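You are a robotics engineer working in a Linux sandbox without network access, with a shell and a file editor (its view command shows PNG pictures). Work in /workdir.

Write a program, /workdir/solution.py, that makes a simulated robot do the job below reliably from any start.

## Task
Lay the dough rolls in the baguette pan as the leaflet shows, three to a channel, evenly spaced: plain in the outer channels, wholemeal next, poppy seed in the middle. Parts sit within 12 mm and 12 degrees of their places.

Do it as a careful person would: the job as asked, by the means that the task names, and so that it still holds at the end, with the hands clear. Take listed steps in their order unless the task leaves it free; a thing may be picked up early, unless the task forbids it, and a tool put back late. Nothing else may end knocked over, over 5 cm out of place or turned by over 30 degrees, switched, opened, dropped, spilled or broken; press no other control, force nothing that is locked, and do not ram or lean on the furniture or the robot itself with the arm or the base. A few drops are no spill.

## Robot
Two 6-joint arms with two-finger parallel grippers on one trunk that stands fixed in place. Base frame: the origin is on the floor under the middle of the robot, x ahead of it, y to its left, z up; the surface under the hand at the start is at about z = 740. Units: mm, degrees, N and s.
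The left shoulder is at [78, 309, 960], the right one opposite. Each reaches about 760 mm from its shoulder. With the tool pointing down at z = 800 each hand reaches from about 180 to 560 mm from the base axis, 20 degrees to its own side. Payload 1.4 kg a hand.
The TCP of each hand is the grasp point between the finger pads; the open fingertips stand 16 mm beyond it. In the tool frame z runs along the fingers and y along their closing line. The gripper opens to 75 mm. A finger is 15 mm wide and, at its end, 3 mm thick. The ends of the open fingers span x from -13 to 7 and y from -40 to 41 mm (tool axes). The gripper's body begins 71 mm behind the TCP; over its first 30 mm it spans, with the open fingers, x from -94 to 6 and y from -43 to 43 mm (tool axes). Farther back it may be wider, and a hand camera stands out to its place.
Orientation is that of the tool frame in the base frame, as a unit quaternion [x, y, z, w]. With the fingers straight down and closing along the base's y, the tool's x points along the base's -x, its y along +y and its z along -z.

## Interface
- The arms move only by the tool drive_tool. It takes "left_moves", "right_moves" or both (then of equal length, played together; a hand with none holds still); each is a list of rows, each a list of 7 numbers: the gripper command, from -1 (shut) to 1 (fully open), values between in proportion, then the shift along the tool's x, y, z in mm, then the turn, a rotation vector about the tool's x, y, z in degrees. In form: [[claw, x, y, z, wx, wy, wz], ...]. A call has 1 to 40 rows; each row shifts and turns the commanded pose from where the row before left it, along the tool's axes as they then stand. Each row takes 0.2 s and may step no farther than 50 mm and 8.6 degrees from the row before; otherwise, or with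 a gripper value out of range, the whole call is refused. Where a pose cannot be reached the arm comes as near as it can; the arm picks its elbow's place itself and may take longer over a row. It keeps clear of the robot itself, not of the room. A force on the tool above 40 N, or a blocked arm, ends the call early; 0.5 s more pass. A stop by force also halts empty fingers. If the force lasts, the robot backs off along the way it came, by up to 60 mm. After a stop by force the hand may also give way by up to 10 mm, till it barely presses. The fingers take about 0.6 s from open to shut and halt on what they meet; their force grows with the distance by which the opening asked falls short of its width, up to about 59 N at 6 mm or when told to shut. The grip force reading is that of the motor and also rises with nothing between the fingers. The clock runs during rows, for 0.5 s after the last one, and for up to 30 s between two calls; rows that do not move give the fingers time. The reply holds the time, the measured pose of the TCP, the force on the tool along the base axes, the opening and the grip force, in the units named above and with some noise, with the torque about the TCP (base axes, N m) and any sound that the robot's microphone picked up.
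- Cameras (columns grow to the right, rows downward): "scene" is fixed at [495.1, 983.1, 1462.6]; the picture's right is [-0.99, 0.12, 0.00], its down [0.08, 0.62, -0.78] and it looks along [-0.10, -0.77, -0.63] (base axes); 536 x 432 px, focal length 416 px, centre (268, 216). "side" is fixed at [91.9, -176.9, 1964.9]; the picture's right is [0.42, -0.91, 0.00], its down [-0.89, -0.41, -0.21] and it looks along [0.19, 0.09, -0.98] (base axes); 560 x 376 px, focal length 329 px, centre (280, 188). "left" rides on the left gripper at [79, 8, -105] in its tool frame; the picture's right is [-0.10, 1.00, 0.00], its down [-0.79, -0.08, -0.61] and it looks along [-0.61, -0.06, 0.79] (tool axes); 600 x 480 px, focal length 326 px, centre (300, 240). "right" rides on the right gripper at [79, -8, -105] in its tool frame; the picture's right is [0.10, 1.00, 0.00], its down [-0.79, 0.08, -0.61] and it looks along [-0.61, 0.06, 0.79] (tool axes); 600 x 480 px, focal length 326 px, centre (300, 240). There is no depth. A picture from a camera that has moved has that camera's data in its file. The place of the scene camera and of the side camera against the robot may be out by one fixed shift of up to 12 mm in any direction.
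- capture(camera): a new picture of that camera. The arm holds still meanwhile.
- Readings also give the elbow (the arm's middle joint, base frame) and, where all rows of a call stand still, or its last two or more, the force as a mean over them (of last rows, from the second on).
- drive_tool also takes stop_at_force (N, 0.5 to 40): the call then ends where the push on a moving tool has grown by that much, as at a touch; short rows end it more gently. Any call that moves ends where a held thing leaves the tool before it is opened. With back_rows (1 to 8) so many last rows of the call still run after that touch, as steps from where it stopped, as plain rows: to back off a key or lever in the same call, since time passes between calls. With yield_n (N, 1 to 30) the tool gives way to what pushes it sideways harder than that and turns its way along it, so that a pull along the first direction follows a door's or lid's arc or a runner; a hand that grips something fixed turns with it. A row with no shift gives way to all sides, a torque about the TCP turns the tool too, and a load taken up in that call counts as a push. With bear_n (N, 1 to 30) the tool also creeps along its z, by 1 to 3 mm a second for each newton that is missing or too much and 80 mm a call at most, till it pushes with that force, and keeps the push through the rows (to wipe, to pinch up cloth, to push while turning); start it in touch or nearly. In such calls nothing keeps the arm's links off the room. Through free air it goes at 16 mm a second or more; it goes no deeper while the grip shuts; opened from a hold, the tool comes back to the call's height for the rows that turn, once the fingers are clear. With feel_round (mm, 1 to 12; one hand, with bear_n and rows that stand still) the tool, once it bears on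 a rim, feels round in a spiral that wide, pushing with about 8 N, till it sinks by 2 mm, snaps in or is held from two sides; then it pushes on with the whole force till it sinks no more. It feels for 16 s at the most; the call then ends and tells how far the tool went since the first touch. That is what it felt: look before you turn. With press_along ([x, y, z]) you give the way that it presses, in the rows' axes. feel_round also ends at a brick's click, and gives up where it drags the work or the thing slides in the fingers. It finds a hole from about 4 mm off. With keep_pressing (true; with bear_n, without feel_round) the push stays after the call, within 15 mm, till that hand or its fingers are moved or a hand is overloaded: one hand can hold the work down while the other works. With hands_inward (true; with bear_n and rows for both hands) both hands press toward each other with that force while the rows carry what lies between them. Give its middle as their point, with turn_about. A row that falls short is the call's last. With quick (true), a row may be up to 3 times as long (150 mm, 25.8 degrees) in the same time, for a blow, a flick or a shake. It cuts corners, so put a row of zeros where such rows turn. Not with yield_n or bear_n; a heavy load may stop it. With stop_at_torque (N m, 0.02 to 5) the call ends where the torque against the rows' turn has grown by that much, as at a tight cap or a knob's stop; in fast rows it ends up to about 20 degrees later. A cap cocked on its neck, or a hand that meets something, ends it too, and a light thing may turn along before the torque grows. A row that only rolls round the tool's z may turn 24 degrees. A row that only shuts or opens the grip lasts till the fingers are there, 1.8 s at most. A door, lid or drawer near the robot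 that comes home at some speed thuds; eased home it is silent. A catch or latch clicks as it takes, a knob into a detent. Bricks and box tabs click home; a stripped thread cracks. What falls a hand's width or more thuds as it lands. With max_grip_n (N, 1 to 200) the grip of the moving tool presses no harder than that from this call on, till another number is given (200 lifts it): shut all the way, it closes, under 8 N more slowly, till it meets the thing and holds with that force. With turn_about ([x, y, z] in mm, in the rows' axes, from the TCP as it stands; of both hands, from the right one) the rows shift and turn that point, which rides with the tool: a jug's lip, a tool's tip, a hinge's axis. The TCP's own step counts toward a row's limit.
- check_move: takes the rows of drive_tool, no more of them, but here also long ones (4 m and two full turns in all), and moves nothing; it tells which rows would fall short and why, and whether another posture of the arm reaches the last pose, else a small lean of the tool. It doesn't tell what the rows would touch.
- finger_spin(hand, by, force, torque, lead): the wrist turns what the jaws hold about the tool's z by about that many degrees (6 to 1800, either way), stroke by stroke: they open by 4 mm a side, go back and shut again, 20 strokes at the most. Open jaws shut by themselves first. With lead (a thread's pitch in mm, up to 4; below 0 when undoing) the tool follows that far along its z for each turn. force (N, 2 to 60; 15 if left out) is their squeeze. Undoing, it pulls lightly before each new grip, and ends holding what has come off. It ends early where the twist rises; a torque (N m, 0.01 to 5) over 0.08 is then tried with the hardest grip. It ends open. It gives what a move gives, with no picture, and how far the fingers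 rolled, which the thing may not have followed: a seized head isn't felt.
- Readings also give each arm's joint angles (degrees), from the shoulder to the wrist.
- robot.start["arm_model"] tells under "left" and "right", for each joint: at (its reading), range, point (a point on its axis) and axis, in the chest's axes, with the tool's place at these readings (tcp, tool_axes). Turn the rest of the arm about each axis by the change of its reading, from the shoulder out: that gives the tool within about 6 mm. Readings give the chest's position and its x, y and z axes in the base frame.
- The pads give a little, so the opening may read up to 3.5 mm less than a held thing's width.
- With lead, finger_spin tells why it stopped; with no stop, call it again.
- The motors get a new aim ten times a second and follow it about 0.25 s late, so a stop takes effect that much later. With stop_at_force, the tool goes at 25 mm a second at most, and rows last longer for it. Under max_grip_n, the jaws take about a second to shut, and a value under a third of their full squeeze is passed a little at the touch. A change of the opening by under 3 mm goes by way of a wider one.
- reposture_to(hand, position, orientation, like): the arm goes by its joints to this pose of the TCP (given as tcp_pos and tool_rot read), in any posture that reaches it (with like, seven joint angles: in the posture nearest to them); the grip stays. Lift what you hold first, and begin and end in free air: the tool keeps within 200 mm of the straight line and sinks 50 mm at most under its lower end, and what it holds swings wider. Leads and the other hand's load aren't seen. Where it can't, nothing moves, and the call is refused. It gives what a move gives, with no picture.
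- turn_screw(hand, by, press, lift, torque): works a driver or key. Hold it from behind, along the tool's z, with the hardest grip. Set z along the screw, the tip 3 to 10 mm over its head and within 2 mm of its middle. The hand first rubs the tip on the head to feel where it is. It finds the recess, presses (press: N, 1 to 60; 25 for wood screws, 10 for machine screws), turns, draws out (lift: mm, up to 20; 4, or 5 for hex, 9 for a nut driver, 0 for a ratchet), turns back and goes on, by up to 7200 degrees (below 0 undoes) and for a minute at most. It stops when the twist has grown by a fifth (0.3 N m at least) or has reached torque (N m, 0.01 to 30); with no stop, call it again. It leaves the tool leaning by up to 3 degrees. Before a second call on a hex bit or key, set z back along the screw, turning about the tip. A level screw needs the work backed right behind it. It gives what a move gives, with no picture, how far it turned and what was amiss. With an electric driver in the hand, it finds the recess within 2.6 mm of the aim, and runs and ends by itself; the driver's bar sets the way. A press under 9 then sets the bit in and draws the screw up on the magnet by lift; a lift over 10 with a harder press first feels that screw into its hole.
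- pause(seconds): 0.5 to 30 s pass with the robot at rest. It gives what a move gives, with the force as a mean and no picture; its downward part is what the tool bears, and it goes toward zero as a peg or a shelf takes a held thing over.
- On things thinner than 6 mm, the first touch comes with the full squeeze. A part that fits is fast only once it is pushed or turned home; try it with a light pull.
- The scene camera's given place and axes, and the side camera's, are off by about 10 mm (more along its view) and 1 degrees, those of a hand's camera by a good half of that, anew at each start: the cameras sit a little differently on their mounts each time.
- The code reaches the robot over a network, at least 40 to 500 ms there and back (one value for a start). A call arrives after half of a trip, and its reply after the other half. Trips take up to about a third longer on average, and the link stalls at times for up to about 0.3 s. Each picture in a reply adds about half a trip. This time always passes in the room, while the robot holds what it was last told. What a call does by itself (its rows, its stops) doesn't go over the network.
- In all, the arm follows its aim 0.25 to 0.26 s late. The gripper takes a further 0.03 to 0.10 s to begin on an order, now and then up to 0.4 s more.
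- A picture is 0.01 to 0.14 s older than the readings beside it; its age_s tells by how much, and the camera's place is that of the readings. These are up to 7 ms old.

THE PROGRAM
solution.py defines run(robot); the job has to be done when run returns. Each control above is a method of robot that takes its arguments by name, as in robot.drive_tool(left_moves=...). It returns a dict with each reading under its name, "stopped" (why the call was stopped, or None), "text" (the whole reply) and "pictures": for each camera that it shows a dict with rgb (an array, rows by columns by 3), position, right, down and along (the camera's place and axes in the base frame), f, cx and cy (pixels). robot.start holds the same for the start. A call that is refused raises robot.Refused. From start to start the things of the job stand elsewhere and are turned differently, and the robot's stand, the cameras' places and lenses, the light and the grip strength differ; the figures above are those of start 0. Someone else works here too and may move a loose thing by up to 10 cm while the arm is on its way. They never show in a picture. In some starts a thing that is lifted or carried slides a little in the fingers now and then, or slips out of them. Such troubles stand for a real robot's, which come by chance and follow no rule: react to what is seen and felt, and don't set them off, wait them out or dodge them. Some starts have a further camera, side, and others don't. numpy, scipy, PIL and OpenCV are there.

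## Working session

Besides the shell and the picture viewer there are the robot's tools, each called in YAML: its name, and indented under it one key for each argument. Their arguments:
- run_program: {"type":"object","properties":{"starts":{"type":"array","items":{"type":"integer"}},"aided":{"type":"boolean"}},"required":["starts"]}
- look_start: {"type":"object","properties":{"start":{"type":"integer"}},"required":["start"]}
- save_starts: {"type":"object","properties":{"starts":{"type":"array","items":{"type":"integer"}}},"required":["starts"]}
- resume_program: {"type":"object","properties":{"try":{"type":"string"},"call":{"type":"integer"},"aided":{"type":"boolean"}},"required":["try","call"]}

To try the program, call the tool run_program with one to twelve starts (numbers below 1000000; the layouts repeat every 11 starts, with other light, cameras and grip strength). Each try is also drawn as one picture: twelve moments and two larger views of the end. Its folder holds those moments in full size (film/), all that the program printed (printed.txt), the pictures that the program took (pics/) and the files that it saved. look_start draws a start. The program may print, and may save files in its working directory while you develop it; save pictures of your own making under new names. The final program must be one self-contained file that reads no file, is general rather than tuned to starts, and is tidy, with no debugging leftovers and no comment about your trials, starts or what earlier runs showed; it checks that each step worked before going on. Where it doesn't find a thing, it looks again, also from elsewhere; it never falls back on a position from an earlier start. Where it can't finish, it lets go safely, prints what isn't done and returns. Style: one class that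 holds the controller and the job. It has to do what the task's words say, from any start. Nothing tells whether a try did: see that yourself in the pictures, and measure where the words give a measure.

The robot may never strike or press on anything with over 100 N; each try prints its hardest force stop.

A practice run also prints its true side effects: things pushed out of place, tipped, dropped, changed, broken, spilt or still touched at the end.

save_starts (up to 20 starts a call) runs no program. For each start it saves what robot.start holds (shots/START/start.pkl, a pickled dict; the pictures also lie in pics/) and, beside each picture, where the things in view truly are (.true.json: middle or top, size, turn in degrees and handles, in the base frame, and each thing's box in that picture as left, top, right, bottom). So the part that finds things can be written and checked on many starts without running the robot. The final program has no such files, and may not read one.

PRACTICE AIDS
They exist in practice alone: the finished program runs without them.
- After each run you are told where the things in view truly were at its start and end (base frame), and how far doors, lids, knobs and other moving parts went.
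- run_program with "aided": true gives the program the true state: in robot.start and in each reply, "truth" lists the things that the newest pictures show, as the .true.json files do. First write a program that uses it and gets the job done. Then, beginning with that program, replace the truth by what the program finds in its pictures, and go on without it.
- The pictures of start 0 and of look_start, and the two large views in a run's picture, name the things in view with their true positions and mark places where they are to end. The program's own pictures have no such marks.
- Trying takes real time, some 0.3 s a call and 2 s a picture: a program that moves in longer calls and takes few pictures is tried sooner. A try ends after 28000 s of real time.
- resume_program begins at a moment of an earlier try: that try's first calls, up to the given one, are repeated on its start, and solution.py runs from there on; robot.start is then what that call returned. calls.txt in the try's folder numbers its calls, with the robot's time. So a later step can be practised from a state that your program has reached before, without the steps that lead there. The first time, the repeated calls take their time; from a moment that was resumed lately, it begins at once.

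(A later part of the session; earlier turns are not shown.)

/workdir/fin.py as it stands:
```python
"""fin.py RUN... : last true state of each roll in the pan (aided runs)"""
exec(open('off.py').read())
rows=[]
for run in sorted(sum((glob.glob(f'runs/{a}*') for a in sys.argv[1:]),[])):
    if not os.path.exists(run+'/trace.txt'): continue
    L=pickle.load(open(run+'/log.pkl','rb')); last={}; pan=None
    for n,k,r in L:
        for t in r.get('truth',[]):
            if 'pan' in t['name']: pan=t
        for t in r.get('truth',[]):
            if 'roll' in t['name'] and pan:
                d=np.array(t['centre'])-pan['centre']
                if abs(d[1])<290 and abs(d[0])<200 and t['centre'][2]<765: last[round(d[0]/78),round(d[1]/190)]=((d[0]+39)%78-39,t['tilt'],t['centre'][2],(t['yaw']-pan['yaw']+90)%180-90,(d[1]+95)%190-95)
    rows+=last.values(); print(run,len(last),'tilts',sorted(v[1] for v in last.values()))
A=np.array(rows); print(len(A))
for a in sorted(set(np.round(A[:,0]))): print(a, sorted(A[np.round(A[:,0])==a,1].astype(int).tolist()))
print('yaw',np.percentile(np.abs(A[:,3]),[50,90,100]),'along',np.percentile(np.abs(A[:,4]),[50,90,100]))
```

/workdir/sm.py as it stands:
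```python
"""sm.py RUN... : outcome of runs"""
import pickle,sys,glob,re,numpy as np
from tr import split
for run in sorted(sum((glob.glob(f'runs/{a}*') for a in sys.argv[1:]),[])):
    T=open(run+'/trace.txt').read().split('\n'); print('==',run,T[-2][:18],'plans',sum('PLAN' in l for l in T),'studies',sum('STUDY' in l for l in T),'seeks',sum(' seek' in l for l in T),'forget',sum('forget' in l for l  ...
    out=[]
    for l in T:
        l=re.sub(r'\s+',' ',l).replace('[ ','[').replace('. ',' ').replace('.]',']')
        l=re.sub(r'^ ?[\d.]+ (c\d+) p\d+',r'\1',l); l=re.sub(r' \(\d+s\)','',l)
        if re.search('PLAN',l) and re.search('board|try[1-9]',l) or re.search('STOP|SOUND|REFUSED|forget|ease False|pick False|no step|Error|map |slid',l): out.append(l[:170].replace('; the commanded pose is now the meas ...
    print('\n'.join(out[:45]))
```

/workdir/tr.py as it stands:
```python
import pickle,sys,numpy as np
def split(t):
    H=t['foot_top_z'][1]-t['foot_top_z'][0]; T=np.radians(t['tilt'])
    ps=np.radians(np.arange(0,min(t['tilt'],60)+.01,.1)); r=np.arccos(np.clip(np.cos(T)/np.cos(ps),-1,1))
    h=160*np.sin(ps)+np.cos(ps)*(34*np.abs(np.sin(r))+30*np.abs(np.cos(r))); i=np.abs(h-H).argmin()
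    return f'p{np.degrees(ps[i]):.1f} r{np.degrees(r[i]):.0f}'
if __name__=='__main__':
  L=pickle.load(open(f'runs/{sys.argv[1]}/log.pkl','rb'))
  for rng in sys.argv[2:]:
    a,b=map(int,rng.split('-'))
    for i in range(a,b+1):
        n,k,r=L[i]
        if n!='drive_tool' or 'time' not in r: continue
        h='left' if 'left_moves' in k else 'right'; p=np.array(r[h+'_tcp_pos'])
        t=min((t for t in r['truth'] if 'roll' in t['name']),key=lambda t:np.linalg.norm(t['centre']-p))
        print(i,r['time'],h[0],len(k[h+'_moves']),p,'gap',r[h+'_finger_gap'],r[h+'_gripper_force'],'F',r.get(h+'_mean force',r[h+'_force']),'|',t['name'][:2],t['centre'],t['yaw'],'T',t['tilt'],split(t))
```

run_program:
  starts: [18,40,43,47,35,39]
  aided: true

```text
start 18: the program ran to its end; ended at 1107 s after 564 calls; force stops 0; side effects: none; picture: runs/037_start18/film.png
truly, at the start (base frame, mm): five channel baguette pan middle [380.0, 95.0, 757.0], turned -90.0 degrees; plain dough roll middle [235.0, 545.0, 767.0], turned -86.0 degrees; poppy seed dough roll middle [294.0, 546.0, 767.0], turned -89.0 degrees; wholemeal dough roll middle [352.0, 553.0, 767.0], turned -86.0 degrees; plain dough roll middle [411.0, 558.0, 767.0], turned -86.0 degrees; wholemeal dough roll middle [469.0, 552.0, 767.0], turned -88.0 degrees; wholemeal dough roll middle [528.0, 560.0, 767.0], turned -89.0 degrees; plain dough roll middle [586.0, 562.0, 767.0], turned -88.0 degrees; poppy seed dough roll middle [699.0, 538.0, 756.0], turned 86.0 degrees; wholemeal dough roll middle [229.0, -367.0, 767.0], turned -87.0 degrees; plain dough roll middle [288.0, -362.0, 767.0], turned -86.0 degrees; plain dough roll middle [346.0, -355.0, 767.0], turned -89.0 degrees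; poppy seed dough roll middle [405.0, -357.0, 767.0], turned -90.0 degrees; wholemeal dough roll middle [463.0, -350.0, 767.0], turned -88.0 degrees; plain dough roll middle [747.0, -332.0, 752.0], turned -95.0 degrees; wholemeal dough roll middle [590.0, -317.0, 767.0], turned 105.0 degrees
truly, at the end (base frame, mm): five channel baguette pan middle [380.0, 95.0, 757.0], turned -90.0 degrees; plain dough roll middle [223.0, 285.0, 761.0], turned -92.0 degrees; poppy seed dough roll middle [379.0, 285.0, 761.0], turned -92.0 degrees; wholemeal dough roll middle [301.0, 285.0, 761.0], turned -91.0 degrees; plain dough roll middle [537.0, 97.0, 761.0], turned 89.0 degrees; wholemeal dough roll middle [459.0, 97.0, 761.0], turned 89.0 degrees; wholemeal dough roll middle [457.0, 282.0, 761.0], turned -91.0 degrees; plain dough roll middle [537.0, 284.0, 761.0], turned 90.0 degrees; poppy seed dough roll middle [381.0, 100.0, 761.0], turned 89.0 degrees; wholemeal dough roll middle [303.0, -95.0, 761.0], turned 89.0 degrees; plain dough roll middle [225.0, -96.0, 761.0], turned 89.0 degrees; plain dough roll middle [534.0, -99.0, 761.0], turned -93.0 degrees; poppy seed dough roll middle [381.0, -95.0, 761.0], turned 89.0 degrees; wholemeal dough roll middle [457.0, -93.0, 761.0], turned -91.0 degrees; plain dough roll middle [223.0, 93.0, 761.0], turned -92.0 degrees; wholemeal dough roll middle [301.0, 92.0, 761.0], turned -92.0 degrees
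All rolls lie in their places.

start 40: the program ran to its end; ended at 1166 s after 628 calls; force stops 0; side effects: none; picture: runs/037_start40/film.png
truly, at the start (base frame, mm): five channel baguette pan middle [380.0, 95.0, 757.0], turned -90.0 degrees; plain dough roll middle [235.0, 545.0, 767.0], turned -86.0 degrees; poppy seed dough roll middle [294.0, 546.0, 767.0], turned -89.0 degrees; wholemeal dough roll middle [352.0, 553.0, 767.0], turned -86.0 degrees; plain dough roll middle [411.0, 558.0, 767.0], turned -86.0 degrees; wholemeal dough roll middle [469.0, 552.0, 767.0], turned -88.0 degrees; wholemeal dough roll middle [528.0, 560.0, 767.0], turned -89.0 degrees; plain dough roll middle [586.0, 562.0, 767.0], turned -88.0 degrees; poppy seed dough roll middle [699.0, 538.0, 756.0], turned 86.0 degrees; wholemeal dough roll middle [229.0, -367.0, 767.0], turned -87.0 degrees; plain dough roll middle [288.0, -362.0, 767.0], turned -86.0 degrees; plain dough roll middle [346.0, -355.0, 767.0], turned -89.0 degrees; poppy seed dough roll middle [405.0, -357.0, 767.0], turned -90.0 degrees; wholemeal dough roll middle [463.0, -350.0, 767.0], turned -88.0 degrees; plain dough roll middle [747.0, -332.0, 752.0], turned -95.0 degrees; wholemeal dough roll middle [590.0, -317.0, 767.0], turned 105.0 degrees
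truly, at the end (base frame, mm): five channel baguette pan middle [380.0, 95.0, 757.0], turned -90.0 degrees; plain dough roll middle [223.0, 285.0, 761.0], turned -92.0 degrees; poppy seed dough roll middle [379.0, 286.0, 761.0], turned -92.0 degrees; wholemeal dough roll middle [301.0, 286.0, 761.0], turned -92.0 degrees; plain dough roll middle [538.0, 95.0, 761.0], turned 88.0 degrees; wholemeal dough roll middle [460.0, 94.0, 761.0], turned 88.0 degrees; wholemeal dough roll middle [457.0, 286.0, 761.0], turned -91.0 degrees; plain dough roll middle [538.0, 285.0, 761.0], turned 87.0 degrees; poppy seed dough roll middle [379.0, 96.0, 761.0], turned -92.0 degrees; wholemeal dough roll middle [303.0, -95.0, 761.0], turned 88.0 degrees; plain dough roll middle [225.0, -94.0, 761.0], turned 89.0 degrees; plain dough roll middle [534.0, -94.0, 761.0], turned -93.0 degrees; poppy seed dough roll middle [381.0, -95.0, 761.0], turned 90.0 degrees; wholemeal dough roll middle [457.0, -93.0, 761.0], turned -92.0 degrees; plain dough roll middle [223.0, 91.0, 761.0], turned -90.0 degrees; wholemeal dough roll middle [302.0, 90.0, 761.0], turned -89.0 degrees
All rolls lie in their places.

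start 43: the program ran to its end; ended at 1983 s after 897 calls; force stops 2, the hardest at 40 N; side effects: none; picture: runs/037_start43/film.png
truly, at the start (base frame, mm): five channel baguette pan middle [430.0, -55.0, 757.0], turned -90.0 degrees; plain dough roll middle [241.0, 423.0, 767.0], turned 79.0 degrees; poppy seed dough roll middle [323.0, 364.0, 767.0], turned -92.0 degrees; wholemeal dough roll middle [382.0, 367.0, 767.0], turned -90.0 degrees; plain dough roll middle [440.0, 369.0, 767.0], turned -90.0 degrees; wholemeal dough roll middle [669.0, 421.0, 767.0], turned -96.0 degrees; wholemeal dough roll middle [767.0, 439.0, 756.0], turned 100.0 degrees; plain dough roll middle [583.0, 349.0, 767.0], turned 110.0 degrees; poppy seed dough roll middle [763.0, 244.0, 759.0], turned 159.0 degrees; wholemeal dough roll middle [278.0, -504.0, 767.0], turned -88.0 degrees; plain dough roll middle [337.0, -500.0, 767.0], turned -87.0 degrees; plain dough roll middle [395.0, -495.0, 767.0], turned -91.0 degrees; poppy seed dough roll middle [774.0, -457.0, 752.0], turned 118.0 degrees; wholemeal dough roll middle [463.0, -462.0, 767.0], turned 79.0 degrees; plain dough roll middle [576.0, -476.0, 767.0], turned 88.0 degrees; wholemeal dough roll middle [630.0, -496.0, 767.0], turned -89.0 degrees
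truly, at the end (base frame, mm): five channel baguette pan middle [428.0, -55.0, 757.0], turned -90.0 degrees; plain dough roll middle [270.0, -55.0, 761.0], turned -91.0 degrees; poppy seed dough roll middle [425.0, 134.0, 761.0], turned -92.0 degrees; wholemeal dough roll middle [502.0, 137.0, 761.0], turned -93.0 degrees; plain dough roll middle [269.0, 136.0, 761.0], turned -91.0 degrees; wholemeal dough roll middle [346.0, 135.0, 761.0], turned -93.0 degrees; wholemeal dough roll middle [351.0, -53.0, 761.0], turned 89.0 degrees; plain dough roll middle [584.0, 135.0, 761.0], turned 87.0 degrees; poppy seed dough roll middle [426.0, -51.0, 761.0], turned -91.0 degrees; wholemeal dough roll middle [350.0, -245.0, 761.0], turned -90.0 degrees; plain dough roll middle [272.0, -245.0, 761.0], turned -91.0 degrees; plain dough roll middle [584.0, -241.0, 761.0], turned -91.0 degrees; poppy seed dough roll middle [428.0, -245.0, 761.0], turned -91.0 degrees; wholemeal dough roll middle [505.0, -54.0, 761.0], turned -90.0 degrees; plain dough roll middle [582.0, -51.0, 761.0], turned -91.0 degrees; wholemeal dough roll middle [508.0, -242.0, 761.0], turned 87.0 degrees
All rolls lie in their places.

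start 47: the program ran to its end; ended at 1870 s after 974 calls; force stops 1, the hardest at 40 N; side effects: none; picture: runs/037_start47/film.png
truly, at the start (base frame, mm): five channel baguette pan middle [330.0, 45.0, 757.0], turned -90.0 degrees; plain dough roll middle [159.0, 507.0, 767.0], turned -88.0 degrees; poppy seed dough roll middle [217.0, 506.0, 767.0], turned -91.0 degrees; wholemeal dough roll middle [276.0, 512.0, 767.0], turned -88.0 degrees; plain dough roll middle [334.0, 515.0, 767.0], turned -88.0 degrees; wholemeal dough roll middle [666.0, 326.0, 756.0], turned 14.0 degrees; wholemeal dough roll middle [683.0, 465.0, 755.0], turned 98.0 degrees; plain dough roll middle [448.0, 519.0, 767.0], turned -48.0 degrees; poppy seed dough roll middle [569.0, 512.0, 767.0], turned -89.0 degrees; wholemeal dough roll middle [195.0, -386.0, 767.0], turned -94.0 degrees; plain dough roll middle [253.0, -387.0, 767.0], turned -93.0 degrees; plain dough roll middle [312.0, -388.0, 767.0], turned -96.0 degrees; poppy seed dough roll middle [363.0, -459.0, 767.0], turned 87.0 degrees; wholemeal dough roll middle [429.0, -396.0, 767.0], turned -95.0 degrees; plain dough roll middle [527.0, -463.0, 767.0], turned 33.0 degrees; wholemeal dough roll middle [675.0, -294.0, 755.0], turned 127.0 degrees
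truly, at the end (base frame, mm): five channel baguette pan middle [362.0, 48.0, 757.0], turned -90.0 degrees; plain dough roll middle [208.0, 48.0, 761.0], turned 89.0 degrees; poppy seed dough roll middle [363.0, 51.0, 761.0], turned 90.0 degrees; wholemeal dough roll middle [438.0, 238.0, 761.0], turned -91.0 degrees; plain dough roll middle [207.0, 241.0, 761.0], turned 86.0 degrees; wholemeal dough roll middle [283.0, 49.0, 761.0], turned -91.0 degrees; wholemeal dough roll middle [283.0, 236.0, 761.0], turned -91.0 degrees; plain dough roll middle [519.0, 239.0, 761.0], turned 88.0 degrees; poppy seed dough roll middle [360.0, 239.0, 761.0], turned -90.0 degrees; wholemeal dough roll middle [439.0, 47.0, 761.0], turned -91.0 degrees; plain dough roll middle [206.0, -143.0, 761.0], turned -90.0 degrees; plain dough roll middle [518.0, 50.0, 761.0], turned -91.0 degrees; poppy seed dough roll middle [364.0, -143.0, 761.0], turned 89.0 degrees; wholemeal dough roll middle [440.0, -141.0, 761.0], turned -91.0 degrees; plain dough roll middle [518.0, -139.0, 761.0], turned -91.0 degrees; wholemeal dough roll middle [286.0, -142.0, 761.0], turned 89.0 degrees
All rolls lie in their places.

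start 35: the program ran to its end; ended at 968 s after 499 calls; force stops 0; side effects: none; picture: runs/037_start35/film.png
truly, at the start (base frame, mm): five channel baguette pan middle [380.0, 45.0, 757.0], turned -90.0 degrees; plain dough roll middle [234.0, 525.0, 767.0], turned -89.0 degrees; poppy seed dough roll middle [309.0, 513.0, 767.0], turned -95.0 degrees; wholemeal dough roll middle [368.0, 515.0, 767.0], turned -92.0 degrees; plain dough roll middle [427.0, 514.0, 767.0], turned -92.0 degrees; wholemeal dough roll middle [484.0, 502.0, 767.0], turned -94.0 degrees; wholemeal dough roll middle [543.0, 503.0, 767.0], turned -95.0 degrees; plain dough roll middle [665.0, 553.0, 767.0], turned -93.0 degrees; poppy seed dough roll middle [739.0, 366.0, 756.0], turned -150.0 degrees; wholemeal dough roll middle [209.0, -421.0, 767.0], turned -90.0 degrees; plain dough roll middle [268.0, -419.0, 767.0], turned -90.0 degrees; plain dough roll middle [327.0, -417.0, 767.0], turned -93.0 degrees; poppy seed dough roll middle [385.0, -422.0, 767.0], turned -93.0 degrees; wholemeal dough roll middle [444.0, -418.0, 767.0], turned -92.0 degrees; plain dough roll middle [502.0, -424.0, 767.0], turned -90.0 degrees; wholemeal dough roll middle [627.0, -463.0, 767.0], turned 117.0 degrees
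truly, at the end (base frame, mm): five channel baguette pan middle [380.0, 45.0, 757.0], turned -90.0 degrees; plain dough roll middle [535.0, 235.0, 761.0], turned -91.0 degrees; poppy seed dough roll middle [379.0, 237.0, 761.0], turned -91.0 degrees; wholemeal dough roll middle [301.0, 235.0, 761.0], turned -92.0 degrees; plain dough roll middle [534.0, 39.0, 761.0], turned -93.0 degrees; wholemeal dough roll middle [459.0, 47.0, 761.0], turned 89.0 degrees; wholemeal dough roll middle [456.0, 233.0, 761.0], turned -93.0 degrees; plain dough roll middle [223.0, 234.0, 761.0], turned -91.0 degrees; poppy seed dough roll middle [381.0, 48.0, 761.0], turned 90.0 degrees; wholemeal dough roll middle [303.0, 48.0, 761.0], turned 90.0 degrees; plain dough roll middle [225.0, -146.0, 761.0], turned 90.0 degrees; plain dough roll middle [225.0, 46.0, 761.0], turned 89.0 degrees; poppy seed dough roll middle [379.0, -144.0, 761.0], turned -91.0 degrees; wholemeal dough roll middle [457.0, -145.0, 761.0], turned -91.0 degrees; plain dough roll middle [535.0, -145.0, 761.0], turned -93.0 degrees; wholemeal dough roll middle [301.0, -144.0, 761.0], turned -92.0 degrees
All rolls lie in their places.

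start 39: the program ran to its end; ended at 1407 s after 695 calls; force stops 0; side effects: none; picture: runs/037_start39/film.png
truly, at the start (base frame, mm): five channel baguette pan middle [380.0, -55.0, 757.0], turned -90.0 degrees; plain dough roll middle [266.0, 400.0, 767.0], turned -86.0 degrees; poppy seed dough roll middle [325.0, 401.0, 767.0], turned -89.0 degrees; wholemeal dough roll middle [383.0, 408.0, 767.0], turned -86.0 degrees; plain dough roll middle [441.0, 413.0, 767.0], turned -87.0 degrees; wholemeal dough roll middle [500.0, 407.0, 767.0], turned -88.0 degrees; wholemeal dough roll middle [558.0, 414.0, 767.0], turned -89.0 degrees; plain dough roll middle [617.0, 417.0, 767.0], turned -88.0 degrees; poppy seed dough roll middle [756.0, 384.0, 759.0], turned 144.0 degrees; wholemeal dough roll middle [200.0, -530.0, 767.0], turned 77.0 degrees; plain dough roll middle [275.0, -474.0, 767.0], turned -87.0 degrees; plain dough roll middle [333.0, -469.0, 767.0], turned -91.0 degrees; poppy seed dough roll middle [392.0, -473.0, 767.0], turned -91.0 degrees; wholemeal dough roll middle [709.0, -418.0, 752.0], turned 111.0 degrees; plain dough roll middle [509.0, -470.0, 767.0], turned -88.0 degrees; wholemeal dough roll middle [568.0, -471.0, 767.0], turned -89.0 degrees
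truly, at the end (base frame, mm): five channel baguette pan middle [380.0, -55.0, 757.0], turned -90.0 degrees; plain dough roll middle [225.0, -56.0, 761.0], turned 90.0 degrees; poppy seed dough roll middle [381.0, 137.0, 761.0], turned 88.0 degrees; wholemeal dough roll middle [303.0, 135.0, 761.0], turned 89.0 degrees; plain dough roll middle [535.0, 131.0, 761.0], turned -92.0 degrees; wholemeal dough roll middle [459.0, -57.0, 761.0], turned 90.0 degrees; wholemeal dough roll middle [460.0, 134.0, 761.0], turned 87.0 degrees; plain dough roll middle [226.0, 136.0, 761.0], turned 87.0 degrees; poppy seed dough roll middle [381.0, -56.0, 761.0], turned 89.0 degrees; wholemeal dough roll middle [303.0, -245.0, 761.0], turned 89.0 degrees; plain dough roll middle [223.0, -246.0, 761.0], turned -91.0 degrees; plain dough roll middle [535.0, -246.0, 761.0], turned -92.0 degrees; poppy seed dough roll middle [379.0, -246.0, 761.0], turned -91.0 degrees; wholemeal dough roll middle [301.0, -58.0, 761.0], turned -89.0 degrees; plain dough roll middle [537.0, -60.0, 761.0], turned 89.0 degrees; wholemeal dough roll middle [459.0, -247.0, 761.0], turned 88.0 degrees
All rolls lie in their places.
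```

```bash
cd /workdir; python3 fin.py 037 | grep "runs\|yaw"; python3 sm.py 037_start43 037_start47 | grep -v "no step\|try0"
```

```text
runs/037_start18 15 tilts [2, 3, 3, 3, 4, 4, 6, 6, 6, 6, 6, 7, 8, 8, 13]
runs/037_start35 15 tilts [2, 2, 2, 2, 3, 3, 3, 3, 3, 4, 5, 6, 6, 6, 7]
runs/037_start39 15 tilts [2, 2, 3, 3, 3, 3, 3, 5, 5, 5, 7, 8, 8, 9, 9]
runs/037_start40 15 tilts [2, 2, 2, 2, 3, 3, 3, 4, 4, 5, 6, 7, 10, 11, 19]
runs/037_start43 15 tilts [2, 2, 2, 2, 2, 3, 5, 5, 5, 6, 7, 8, 8, 10, 11]
runs/037_start47 15 tilts [2, 2, 2, 2, 3, 3, 3, 4, 4, 4, 5, 7, 8, 10, 13]
yaw [1. 3. 4.] along [1. 4. 6.]
== runs/037_start43 1982.6 c897 p253 e plans 35 studies 58 seeks 9 forget 7 All rolls lie in their places.
c26 map pan [427.8 -54.3] y0.3 true [430.0, -55.0, 757.0] rolls 13
c38 forget wh[471 -374 753] y-1 p0 t-0(0.25) |err[7.7 87.8 -12.5] y-80 T1
c105 PLAN right pl[544 -501 766] y92 p-0 t0(0.94) |err[1.3 1.5 0.4] y0 T1 -> 2 try1 cost4.8 s29 lean4 pitch16 depth-1.2 gap54 slide0 elbow60
c258 PLAN right po[518 -492 767] y-180 p2 t144(1.00) |err[1.7 -1.5 1.2] y0 T143 -> board try1 cost44.2 s3 lean-20 pitch-17 depth4.0 gap55 slide0 elbow88
c287 PLAN right po[495 -490 766] y-177 p2 t144(0.95) |err[1.5 -2.3 1.1] y-0 T143 -> board try2 cost44.4 s15 lean-24 pitch-16 depth4.0 gap55 slide2 elbow103
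c313 PLAN right po[495 -498 766] y179 p0 t92(0.99) |err[2.4 -1.7 -2.3] y0 T98 -> board try3 cost25.8 s12 lean-44 pitch-0 depth2.2 gap47 slide5 elbow78
c340 PLAN right po[438 -499 766] y89 p0 t0(0.86) |err[2.3 -1 0.3] y0 T1 -> 7 try4 cost1.1 s-2 lean0 pitch8 depth-1.2 gap55 slide0 elbow74
 STOP call 354 stopped in row 5 (right hand): the held thing left the tool 
c356 forget po[-1 0 16] y-0 p-7 t-180(0.86) |err[-429.7 -134 -743.6] y-89 T5
c362 PLAN right po[434 -256 754] y90 p1 t0(0.19) |err[4.4 -0.1 -5.1] y1 T14 -> board try5 cost43.0 s-38 lean-8 pitch-7 depth-1.0 gap44 slide5 elbow118
c417 PLAN left po[348 374 765] y-123 p0 t0(0.91) |err[-0.4 -0.3 -0.7] y1 T1 -> board try1 cost8.1 s-12 lean4 pitch-0 depth4.0 gap55 slide0 elbow110
c441 PLAN left po[347 364 765] y89 p0 t-0(0.95) |err[-0.4 -0.8 -0.3] y0 T1 -> 8 try2 cost4.0 s-5 lean0 pitch-16 depth-1.2 gap55 slide0 elbow126
 STOP call 521 stopped in row 9 (left hand): the held thing left the tool 
c523 forget wh[-12 0 19] y-180 p-15 t-104(1.00) |err[-362.4 245 -740.2] y-89 T7
c527 PLAN left wh[733 433 751] y98 p0 t-0(0.22) |err[2.5 4.4 -4.4] y2 T43 -> board try1 cost69.7 s46 lean-44 pitch-6 depth0.7 gap41 slide5 elbow38
c553 PLAN left wh[333 363 765] y-91 p0 t0(0.93) |err[0.4 -0.8 -0.1] y1 T1 -> 9 try1 cost2.6 s17 lean0 pitch16 depth-0.5 gap55 slide0 elbow131
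c577 PLAN left wh[528 362 764] y-77 p2 t148(0.99) |err[1.3 -0.4 -1.4] y0 T143 -> board try2 cost46.3 s0 lean-16 pitch-2 depth4.0 gap55 slide0 elbow94
c604 PLAN left wh[321 367 767] y-92 p2 t96(1.00) |err[2.1 -0.1 -1 ] y0 T98 -> board try3 cost33.0 s0 lean-28 pitch-2 depth4.0 gap55 slide2 elbow155
 STOP call 611 stopped in row 1 (left hand): the force on the tool passed its limit at 40 N (the readings are from after the stop); the commanded pose is now the measured
c616 pick False gap 54.3
c618 PLAN left wh[321 367 767] y-92 p2 t96(1.00) |err[1 -0.1 -0.9] y-0 T98 -> board try4 cost33.0 s-12 lean-28 pitch-2 depth4.0 gap55 slide1 elbow153
 STOP call 624 stopped in row 3 (left hand): the force on the tool passed its limit at 40 N (the readings are from after the stop); the commanded pose is now the measured
c626 ease False miss[-3.6 -0.2 2 ] [312.3 378.5 780.3] lean-28 pitch-1 F[-0.9 -0.2 0.4]
c628 pick False gap 55.0
c628 PLAN left wh[321 367 767] y-92 p2 t96(1.00) |err[1.1 -0.1 -0.9] y-0 T98 -> board try5 cost33.2 s0 lean-24 pitch-2 depth4.0 gap55 slide0 elbow151
 STOP call 658 stopped in row 7 (left hand): the held thing left the tool 
c660 forget pl[1 -0 13] y180 p0 t-180(0.68) |err[-346.1 -135 -746.6] y-88 T2
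c672 forget wh[384 288 766] y178 p-2 t-0(0.25) |err[57.5 -71.6 1.1] y-60 T1
c705 PLAN left pl[451 365 765] y-90 p-0 t0(0.97) |err[-1 -2.2 0 ] y1 T1 -> 12 try1 cost2.5 s0 lean-0 pitch0 depth0.2 gap55 slide0 elbow91
c751 forget wh[435 -532 768] y-176 p2 t-0(0.25) |err[-64.2 -38.5 2.6] y2 T3
== runs/037_start47 1869.9 c974 p284 e plans 35 studies 72 seeks 16 forget 10 All rolls lie in their places.
c26 map pan [327.6 45.4] y0.3 true [330.0, 45.0, 757.0] rolls 13
c59 slid ('left', np.float64(31.0)) pan [360.1 48.1] y0.5 true [('five channel baguette pan', [362.0, 48.0, 757.0], -90.0)]
c107 PLAN left pl[446 512 766] y-180 p0 t0(0.98) |err[-0.9 -1.1 0.6] y0 T1 -> 0 try1 cost1.1 s-12 lean0 pitch-0 depth-1.2 gap55 slide0 elbow66
c153 forget wh[387 -271 753] y-0 p0 t-0(0.25) |err[-42.3 125 -12.6] y-85 T1
c183 forget wh[160 -404 763] y98 p6 t0(0.10) |err[-35.1 -18.1 -2 ] y12 T1
c183 PLAN right pl[532 -407 765] y85 p0 t0(0.92) |err[-0.5 0.6 0.1] y0 T3 -> 2 try1 cost7.2 s21 lean0 pitch-32 depth-1.2 gap55 slide0 elbow63
 STOP call 194 stopped in row 7 (right hand): the held thing left the tool 
c196 forget pl[-9 0 25] y0 p32 t-179(0.93) |err[-204 386 -740.4] y-86 T1
c208 forget wh[344 -282 753] y174 p1 t-0(0.25) |err[91.3 104.5 -11.8] y87 T1
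c210 PLAN right pl[533 -392 766] y82 p0 t0(0.48) |err[-0.3 0.6 1 ] y-0 T1 -> board try2 cost28.6 s-14 lean0 pitch8 depth4.0 gap55 slide0 elbow56
c227 ease False miss[13.7 -16.1 71.6] [530.7 -411.6 849.9] lean0 pitch8 F[0.8 0.7 -2.5]
c239 PLAN right pl[533 -400 766] y82 p0 t-0(0.80) |err[-0 0.3 0.6] y0 T1 -> board try3 cost15.4 s-14 lean0 pitch8 depth4.0 gap55 slide0 elbow54
c256 ease False miss[11.7 -22.6 68 ] [530.2 -417.9 842.6] lean-1 pitch8 F[-0.2 0.4 -3.5]
c264 PLAN right pl[532 -405 766] y82 p0 t-0(0.83) |err[0.4 0.9 0.5] y0 T3 -> 2 try4 cost8.1 s-18 lean-4 pitch-24 depth1.0 gap55 slide0 elbow64
 STOP call 275 stopped in row 7 (right hand): the held thing left the tool 
c277 forget pl[-13 0 18] y-180 p-24 t-176(0.83) |err[-207.5 386 -747.4] y-86 T1
c283 PLAN right pl[537 -420 766] y81 p0 t0(0.72) |err[-0.2 -0.3 0.8] y-0 T1 -> 2 try5 cost9.3 s-29 lean-8 pitch-24 depth3.2 gap54 slide0 elbow68
c347 PLAN right wh[473 -404 766] y115 p1 t0(0.92) |err[-0.2 -0.2 0.8] y-0 T1 -> 4 try1 cost1.8 s-14 lean0 pitch7 depth0.2 gap55 slide0 elbow60
c395 PLAN right wh[468 -402 765] y-63 p0 t0(0.97) |err[1.2 -1.7 0.1] y0 T1 -> 5 try1 cost3.6 s-14 lean-4 pitch-8 depth0.2 gap55 slide0 elbow84
 STOP call 437 stopped in row 9 (left hand): the held thing left the tool 
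c439 forget po[1 0 12] y-180 p-8 t-172(0.44) |err[-438.1 -47 -747.8] y-90 T3
c447 forget wh[658 328 754] y13 p3 t-0(0.34) |err[-8 2 -0.6] y-1 T31
c451 PLAN left po[562 506 766] y89 p-0 t0(0.49) |err[-0.7 -1.3 0.4] y0 T1 -> board try1 cost24.9 s-2 lean-4 pitch-8 depth4.0 gap55 slide0 elbow42
c475 PLAN left po[480 511 766] y1 p-0 t0(0.96) |err[-0.1 0.3 0.4] y-0 T1 -> 6 try2 cost1.2 s-12 lean0 pitch-0 depth1.0 gap55 slide0 elbow62
c502 forget pl[253 -387 765] y87 p0 t0(0.98) |err[-66 17.8 -0 ] y65 T1
c531 PLAN right po[500 -405 766] y-5 p0 t0(0.92) |err[0.1 -1 0.6] y0 T1 -> 7 try1 cost2.7 s-2 lean0 pitch-8 depth0.2 gap55 slide0 elbow72
c598 PLAN left wh[479 508 766] y180 p0 t0(0.92) |err[-0.8 0.4 0.8] y-0 T1 -> 9 try1 cost1.2 s2 lean0 pitch-8 depth-0.5 gap55 slide0 elbow73
 STOP call 633 stopped in row 1 (right hand): the force on the tool passed its limit at 40 N (the readings are from after the stop); the commanded pose is now the measure
c656 PLAN right wh[485 -406 766] y115 p3 t32(1.00) |err[0.3 -0.2 -0.8] y0 T31 -> board try1 cost6.3 s-10 lean-12 pitch-11 depth4.0 gap55 slide0 elbow61
c690 PLAN right wh[480 -406 766] y85 p0 t-180(0.98) |err[1.3 -1.6 0.2] y-1 T1 -> board try2 cost53.9 s-2 lean-20 pitch-7 depth4.0 gap55 slide0 elbow114
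c717 PLAN right wh[491 -407 767] y25 p4 t28(1.00) |err[-0.8 -1.2 0.8] y0 T31 -> board try3 cost4.9 s-14 lean8 pitch-4 depth4.0 gap55 slide0 elbow65
c738 PLAN right wh[473 -405 766] y56 p-0 t0(0.82) |err[0.5 -0.8 0.4] y1 T1 -> 10 try4 cost3.3 s-0 lean0 pitch-0 depth0.2 gap55 slide0 elbow80
c781 forget wh[213 607 764] y-180 p0 t-0(0.10) |err[53.7 99.5 -0.9] y88 T1
```

```bash
cd /workdir && cat fin.py; cat seat3.py | head -40; cat > sq.py <<'E'
"""sq.py RUN... : tilt at each stage of each placing"""
import sys,glob,re,pickle,numpy as np
rows=[]
for run in sorted(sum((glob.glob(f'runs/{a}*') for a in sys.argv[2:]),[])):
    T=open(run+'/trace.txt').read().split('\n'); blocks=[]
    for l in T:
        if 'PLAN' in l or 'STUDY' in l or ' seek' in l: blocks.append([l])
        elif blocks: blocks[-1].append(l)
    for b in blocks:
        if not re.search(r'PLAN.*-> \d+ ',b[0]) or not any('pick True' in l for l in b): continue
        g=lambda tag:[int(m.group(1)) for l in b for m in [re.search(tag+r' T(\d+)',l)] if m]
        looks=[l for l in b if ' look ' in l]; last=int(re.search(r'T(\d+)$',looks[-1]).group(1)) if re.search(r'T(\d+)$',looks[-1]) else -1
        ease=[l for l in b if 'ease' in l][-1]
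        if last>=int(sys.argv[1]):
            print(run[5:],re.search(r'c\d+',b[0]).group(),re.search(r'(left|right) \w\w',b[0]).group(),re.search(r'T\d+ -> \d+ try\d+ cost[\d.]+ s-?\d+ lean-?\d+ pitch-?\d+ depth[-\d.]+',b[0]).group(),'| held',[re.search(r'T\d+$',l).group() for l in looks[2:-1] if re.search(r'T\d+$',l)],'| seat',g('seat0'),g('pressed'),'back',g('back'),'last',last,re.search(r'lean-?\d+ pitch-?\d+',ease).group(),'gaps',[l.split('->')[1].strip() for l in b if ' gap ' in l and '->' in l and 'PLAN' not in l])
        rows.append(last)
rows=np.array(rows); print(len(rows),[(t,int((rows>=t).sum())) for t in (6,8,9,10,11,12,13,15)])
E
python3 sq.py 9 035 036 037
```

```text
"""fin.py RUN... : last true state of each roll in the pan (aided runs)"""
exec(open('off.py').read())
rows=[]
for run in sorted(sum((glob.glob(f'runs/{a}*') for a in sys.argv[1:]),[])):
    if not os.path.exists(run+'/trace.txt'): continue
    L=pickle.load(open(run+'/log.pkl','rb')); last={}; pan=None
    for n,k,r in L:
        for t in r.get('truth',[]):
            if 'pan' in t['name']: pan=t
        for t in r.get('truth',[]):
            if 'roll' in t['name'] and pan:
                d=np.array(t['centre'])-pan['centre']
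                if abs(d[1])<290 and abs(d[0])<200 and t['centre'][2]<765: last[round(d[0]/78),round(d[1]/190)]=((d[0]+39)%78-39,t['tilt'],t['centre'][2],(t['yaw']-pan['yaw']+90)%180-90,(d[1]+95)%190-95)
    rows+=last.values(); print(run,len(last),'tilts',sorted(v[1] for v in last.values()))
A=np.array(rows); print(len(A))
for a in sorted(set(np.round(A[:,0]))): print(a, sorted(A[np.round(A[:,0])==a,1].astype(int).tolist()))
print('yaw',np.percentile(np.abs(A[:,3]),[50,90,100]),'along',np.percentile(np.abs(A[:,4]),[50,90,100]))
import sys,glob,re,numpy as np
rows=[]; num=lambda s:[float(x) for x in re.findall(r'-?\d+\.?\d*',s)]
for run in sorted(sum((glob.glob(f'runs/{a}*') for a in sys.argv[1:]),[])):
    T=open(run+'/trace.txt').read().split('\n')
    for i,l in enumerate(T):
        if 'PLAN' in l: depth=float(re.search(r'depth([-\d.]+)',l).group(1)); T00=num(l.split(' T')[1])[0]; ease=None; held=[]
        if ' ease ' in l and ease is None: ease=num(l.split('miss')[1])[:8]
        if 'pick True' in l: gap=num(l.split('gap')[1])[0]; held=[]
        if ' look ' in l and 'err' in l and 'held' in dir(): held.append(num(l.split('|err')[1]))
        if 'seat0' in l:
            n=[x for x in T[i+1:i+6] if 'pressed' in x or ' back T' in x or 'seat1' in x]
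            if len(n)<3 or len(held)<2: continue
            a,b,c,d=[num(x.split(' T')[1]) for x in [l,*n[:3]]]
            rows.append((depth,*ease[:3],ease[6],ease[7],gap,T00,held[0][-1],held[-1][-1],a[0],d[0],held[-1][2],b[3]-761,b[6]-b[3]))
A=np.array(rows); np.set_printoptions(precision=1,suppress=True,linewidth=200)
names='depth mx my mz lean pitch gap Tboard Tlift Thover Tdown Tend errz zpress tool-roll'.split()
A=A[A[:,0]<3]
for n,v in zip(names,A.T): print(n,np.percentile(v,[0,10,50,90,100]),end='; ')
print(); print('mz vs tool-roll',np.corrcoef(A[:,3],A[:,-1])[0,1],np.polyfit(A[:,3],A[:,-1],1))
print(names); print(A[A[:,10]>=5])
035_start21 c521 right po T75 -> 7 try7 cost8.2 s9 lean-4 pitch-32 depth-0.5 | held ['T72', 'T81'] | seat [] [] back [66] last 75 lean7 pitch-33 gaps ['30.0']
035_start21 c607 right po T75 -> 7 try10 cost8.3 s31 lean8 pitch-25 depth-0.5 | held ['T67', 'T65'] | seat [66] [65] back [67] last 67 lean7 pitch-25 gaps ['29.1', '33.7']
035_start5 c606 right pl T1 -> 13 try1 cost2.2 s-12 lean-4 pitch-0 depth1.0 | held ['T0', 'T1'] | seat [2] [8] back [9] last 9 lean-2 pitch0 gaps ['32.3', '39.2']
035_start7 c70 left pl T3 -> 0 try1 cost4.3 s-19 lean4 pitch24 depth-1.2 | held ['T2', 'T4'] | seat [4] [5] back [10] last 10 lean3 pitch24 gaps ['32.6', '37.4']
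035_start7 c161 right wh T1 -> 4 try0 cost1.7 s-14 lean0 pitch8 depth-1.2 | held [] | seat [] [] back [] last 31 lean-0 pitch8 gaps ['32.0', '74.5']
035_start7 c183 right wh T1 -> 4 try0 cost2.4 s-14 lean-4 pitch8 depth-0.5 | held ['T0', 'T6'] | seat [7] [7] back [7] last 9 lean-1 pitch7 gaps ['31.9', '36.1']
035_start7 c676 right pl T1 -> 14 try4 cost6.4 s-12 lean4 pitch0 depth2.4 | held ['T1', 'T3', 'T11', 'T2', 'T7', 'T7', 'T9', 'T2'] | seat [4] [7] back [11] last 10 lean3 pitch-0 gaps ['32.4', '36.9']
036_start34 c292 right po T1 -> 7 try0 cost2.4 s0 lean0 pitch-0 depth-1.2 | held ['T1', 'T7'] | seat [6] [6] back [9] last 9 lean-0 pitch-1 gaps ['32.7', '37.0']
036_start34 c464 left pl T1 -> 12 try1 cost0.8 s-0 lean0 pitch-0 depth1.0 | held ['T1', 'T4'] | seat [4] [8] back [9] last 9 lean-0 pitch0 gaps ['33.3', '36.5']
037_start18 c45 left pl T1 -> 0 try0 cost2.9 s-17 lean4 pitch16 depth-1.2 | held ['T1', 'T1'] | seat [1] [1] back [13] last 13 lean3 pitch16 gaps ['33.1', '37.9']
037_start18 c533 right pl T1 -> 14 try3 cost5.1 s-2 lean4 pitch-8 depth-1.2 | held ['T1', 'T0', 'T4', 'T6', 'T8', 'T8'] | seat [1] [1] back [4] last 13 lean4 pitch-9 gaps ['32.3', '37.1']
037_start39 c610 right pl T3 -> 13 try0 cost1.1 s0 lean-4 pitch-0 depth0.2 | held ['T3', 'T4'] | seat [6] [9] back [9] last 9 lean-2 pitch-0 gaps ['32.1', '36.5']
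037_start40 c463 right wh T1 -> 11 try2 cost2.5 s2 lean-0 pitch-8 depth1.0 | held ['T1', 'T1'] | seat [] [] back [19] last 19 lean-1 pitch-8 gaps ['33.3']
037_start40 c481 left pl T1 -> 12 try0 cost2.5 s-2 lean4 pitch-8 depth0.2 | held ['T2', 'T2'] | seat [3] [8] back [10] last 10 lean4 pitch-8 gaps ['32.6', '36.3']
037_start40 c566 right po T8 -> 7 try2 cost6.5 s12 lean-0 pitch3 depth-1.6 | held ['T11', 'T12'] | seat [11] [11] back [11] last 11 lean-0 pitch3 gaps ['31.7', '36.3']
037_start40 c592 right pl T1 -> 14 try2 cost5.1 s-0 lean8 pitch0 depth-0.5 | held ['T0', 'T2', 'T6', 'T19', 'T3', 'T3', 'T2'] | seat [3] [3] back [6] last 19 lean5 pitch1 gaps ['32.1', '37.2']
037_start43 c175 right wh T1 -> 5 try0 cost2.7 s2 lean-0 pitch-8 depth-1.2 | held ['T4', 'T5'] | seat [7] [8] back [9] last 9 lean-0 pitch-7 gaps ['32.6', '37.1']
037_start43 c340 right po T1 -> 7 try4 cost1.1 s-2 lean0 pitch8 depth-1.2 | held ['T1'] | seat [] [] back [] last 14 lean0 pitch8 gaps ['33.2', '75.0']
037_start43 c753 right po T3 -> 7 try6 cost1.9 s-12 lean0 pitch0 depth1.0 | held ['T3', 'T6'] | seat [7] [8] back [11] last 11 lean0 pitch-3 gaps ['33.1', '37.1']
037_start47 c283 right pl T1 -> 2 try5 cost9.3 s-29 lean-8 pitch-24 depth3.2 | held ['T2', 'T1'] | seat [3] [4] back [14] last 14 lean-7 pitch-24 gaps ['32.7', '37.3']
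037_start47 c781 right pl T3 -> 13 try0 cost9.4 s-2 lean12 pitch-8 depth0.2 | held ['T3', 'T6'] | seat [6] [6] back [9] last 9 lean9 pitch-7 gaps ['31.1', '36.1']
276 [(6, 59), (8, 28), (9, 21), (10, 14), (11, 11), (12, 9), (13, 9), (15, 5)]
```

```bash
cd /workdir && python3 fin.py 035_start5 035_start9 035_start14 035_start7 036 037 | grep -v "^runs"; show(){ awk -v a=$2 '$2=="c"a && /PLAN/{p=1;print;next} p&&/PLAN|STUDY|seek/{exit} p' runs/$1/trace.txt | cut -c1-200; }; show 037_start18 45; show 037_start40 463; show 037_start47 283
```

```text
239
-4.0 [2, 2]
-3.0 [5, 5]
-2.0 [2, 2, 2, 2, 2, 2, 2, 2, 2, 2, 2, 2, 3, 3, 3, 3, 3, 3, 3, 3, 3, 4, 4, 4, 4, 4, 6]
-1.0 [2, 2, 2, 2, 2, 2, 2, 2, 2, 2, 2, 2, 2, 2, 2, 2, 2, 2, 3, 3, 3, 3, 3, 3, 3, 3, 3, 3, 3, 3, 3, 3, 3, 3, 4, 4, 4, 4, 4, 4, 5, 5, 5, 5, 5, 5, 5, 5, 5, 5, 5, 5, 5, 5, 5, 6, 6, 6, 6, 6, 6, 6, 6, 6, 6, 6, 6, 6, 6, 6, 6, 6, 6, 6, 6, 6, 7, 7, 7, 7, 7, 8, 8, 8, 8, 8, 8, 8, 8, 9, 9, 9, 10, 10, 10, 11]
0.0 [2, 4, 4, 4, 4, 4, 6, 7, 8, 8, 9, 10, 10, 11, 13, 19]
1.0 [2, 2, 2, 2, 2, 2, 2, 2, 2, 2, 2, 2, 2, 2, 2, 2, 2, 2, 3, 3, 3, 3, 3, 3, 3, 3, 3, 3, 3, 3, 3, 3, 3, 3, 3, 3, 3, 4, 4, 4, 4, 4, 5, 5, 5, 5, 5, 6, 6, 6, 6, 6, 6, 6, 6, 6, 7, 7, 7, 7, 7, 7, 8, 8, 8, 8, 9, 9, 9, 11, 12, 13]
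2.0 [2, 2, 2, 2, 2, 2, 2, 2, 2, 2, 2, 2, 3, 3, 3, 3, 3, 3, 4, 4, 4, 4, 7, 8]
yaw [1. 3. 4.] along [1. 3. 6.]
 111.1 c45 p20 PLAN left pl[585. 561. 765.] y92 p-0 t0(0.98) |err[-1.  -1.2  0.2] y0 T1 -> 0 try0 cost2.9 s-17 lean4 pitch16 depth-1.2 gap55 slide0 elbow37 (0s)
 118.6 c47 p21   look l n14 [fi100 pl100* wh100 wh98 po81 pl100 pa21 bo57] pl[586. 561. 765.] y92 p-0 t0(0.98) |err[-0.5 -1.   0.1] y0 T1
 121.4 c49 p22   look l n14 [fi97 pl100* wh100 wh98 po78 pl100 pa100 bo36] pl[586. 561. 765.] y92 p-0 t0(0.98) |err[-0.3 -0.8  0.1] y0 T1
 130.9 c54 p22   ease True miss[ 0.2 -1.8 -4.6] [585.4 542.6 777.2] lean4 pitch16 F[ 3.5  1.  -1.3]
 133.6 c55 p22   gap 0 -> 33.1
 133.6 c55 p22   pick True gap 33.1
 135.6 c57 p23   look l n14 [fi78 pl100* wh100 wh100 po71 pl100 pa44 bo75] pl[579. 539. 826.] y92 p1 t2(0.98) |err[-0.4 -0.6 -0.8] y-0 T1
 144.7 c60 p24   look l n14 [fi62 pl98* wh100 pa89 bo100] pl[534. 300. 787.] y-90 p1 t0(0.98) |err[-1.2 -1.3 -1.6] y-0 T1
 153.1 c65 p24   ease True miss[-1.  -0.2 -0.6] [533.7 301.3 772.2] lean3 pitch16 F[ 0.6  0.8 -1.8]
 153.1 c65 p24   seat0 T1 at [535.0, 286.0, 764.0] tool [533.7 301.3 772.2] F[ 0.6  0.8 -1.8]
 160.4 c66 p24   pressed T1 at [535.0, 284.0, 764.0] tool [533.7 302.5 770.1] F[-7.7 -0.9  1.3]
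 160.4 c66 p24   seat1 T1 at [535.0, 284.0, 764.0] tool [533.7 302.5 770.1] F[-7.7 -0.9  1.3]
 161.6 c67 p24   gap 38 -> 37.9
 163.1 c68 p24   back T13 at [537.0, 284.0, 761.0] tool [535.  299.6 778.2] F[-0.8 -0.4 -1. ]
 165.1 c70 p25   look l n15 [fi82 pl90 wh100 po100 pa82 bo100] pl[565. 271. 782.] y90 p1 t0(0.10) |err[ 27.7 -13.1  22.7] y-0 T13
 856.9 c463 p126 PLAN right wh[ 445. -360.  765.] y-178 p-0 t0(0.93) |err[-0.6 -0.6  0.2] y0 T1 -> 11 try2 cost2.5 s2 lean-0 pitch-8 depth1.0 gap55 slide0 elbow98 (0s)
 860.8 c465 p127   look r n15 [fi89 wh100* wh92 pl70 pl20 pa100 bo56] wh[ 445. -360.  766.] y-178 p-0 t0(0.94) |err[-0.5 -0.5  0.2] y0 T1
 863.1 c467 p128   look r n15 [fi89 wh98* wh75 pl100 pa100 bo38] wh[ 446. -359.  766.] y-178 p-0 t0(0.95) |err[-0.5 -0.5  0.3] y0 T1
 866.5 c469 p128   ease True miss[-0.4 -0.7 -0.6] [ 443.1 -360.2  779.8] lean0 pitch-8 F[-3.6  1.1  0.9]
 869.0 c470 p128   gap 0 -> 33.3
 869.0 c470 p128   pick True gap 33.3
 871.0 c472 p129   look r n15 [fi88 wh100* wh73 pl63 pl67 pa97 bo33] wh[ 432. -359.  835.] y-178 p-0 t-0(0.95) |err[-0.3 -0.8  1. ] y0 T1
 877.6 c475 p130   look r n15 [fi76 wh94* po77 wh45? wh100 wh94 pl71 pa95] wh[300.  89. 797.] y-90 p0 t-0(0.95) |err[-0.8  1.3 -1.1] y-0 T1
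   STOP call 476 stopped in row 6 (right hand): the held thing left the tool; the commanded pose is now the measured one 
 882.5 c478 p130   ease False miss[ 3.  -1.5 13.5] [304.7  91.4 787. ] lean-1 pitch-8 F[-0.4  0.4  2.7]
 883.8 c479 p130   back T19 at [302.0, 90.0, 761.0] tool [304.2  90.8 789.5] F[-0.2 -0.8 -1.2]
 885.7 c481 p131   look r n15 [fi70 wh98* po72 wh94 wh100 po86 wh76 pl82 pa97 bo60] wh[303.  91. 759.] y-90 p-0 t0(0.93) |err[ 0.9  0.9 -0.5] y-1 T19
 575.5 c283 p92 PLAN right pl[ 537. -420.  766.] y81 p0 t0(0.72) |err[-0.2 -0.3  0.8] y-0 T1 -> 2 try5 cost9.3 s-29 lean-8 pitch-24 depth3.2 gap54 slide0 elbow68 (0s)
 580.6 c285 p93   look r n14 [fi87 pl100* po100 wh100 wh80 pl82 pa76 bo63] pl[ 537. -420.  766.] y81 p0 t-0(0.72) |err[-0.2 -0.3  0.8] y-0 T1
 583.5 c287 p94   look r n14 [fi87 pl100* po100 wh95 wh89 pl57 pa85 bo79] pl[ 537. -420.  766.] y81 p0 t-0(0.72) |err[-0.2 -0.2  0.7] y-0 T1
 588.5 c290 p94   ease True miss[-0.8 -0.4 -0.7] [ 529.7 -449.2  777. ] lean-8 pitch-24 F[-0.2  0.1  1.7]
 590.9 c291 p94   gap 0 -> 32.7
 590.9 c291 p94   pick True gap 32.7
 593.2 c293 p95   look r n14 [fi77 pl100* po100 wh93 wh88 pa62 bo62] pl[ 519. -444.  826.] y81 p0 t1(0.72) |err[-0.  -0.7  0.8] y0 T2
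 601.1 c296 p96   look r n14 [fi82 pl100* pl100 pl100 pa71] pl[511.  28. 789.] y90 p1 t3(0.72) |err[-1.2  1.5  0. ] y-0 T1
 610.6 c302 p96   ease True miss[1.1 0.8 0.3] [517.2  20.3 771.4] lean-7 pitch-24 F[-1.6 -0.8  0.4]
 610.6 c302 p96   seat0 T3 at [518.0, 50.0, 764.0] tool [517.2  20.3 771.4] F[-1.6 -0.8  0.4]
 618.2 c303 p96   pressed T4 at [520.0, 51.0, 763.0] tool [519.2  20.6 770.3] F[-7.8 -4.6  1.4]
 618.2 c303 p96   seat1 T4 at [520.0, 51.0, 763.0] tool [519.2  20.6 770.3] F[-7.8 -4.6  1.4]
 619.5 c304 p96   gap 37 -> 37.3
 621.1 c305 p96   back T14 at [518.0, 50.0, 761.0] tool [519.4  22.2 775.6] F[-1.9 -1.3 -1. ]
 623.0 c307 p97   look r n14 [fi92 pl97* pl71 pa70] pl[518.  49. 759.] y90 p-1 t0(0.72) |err[-0.2 -0.6 -0.3] y-0 T14
```

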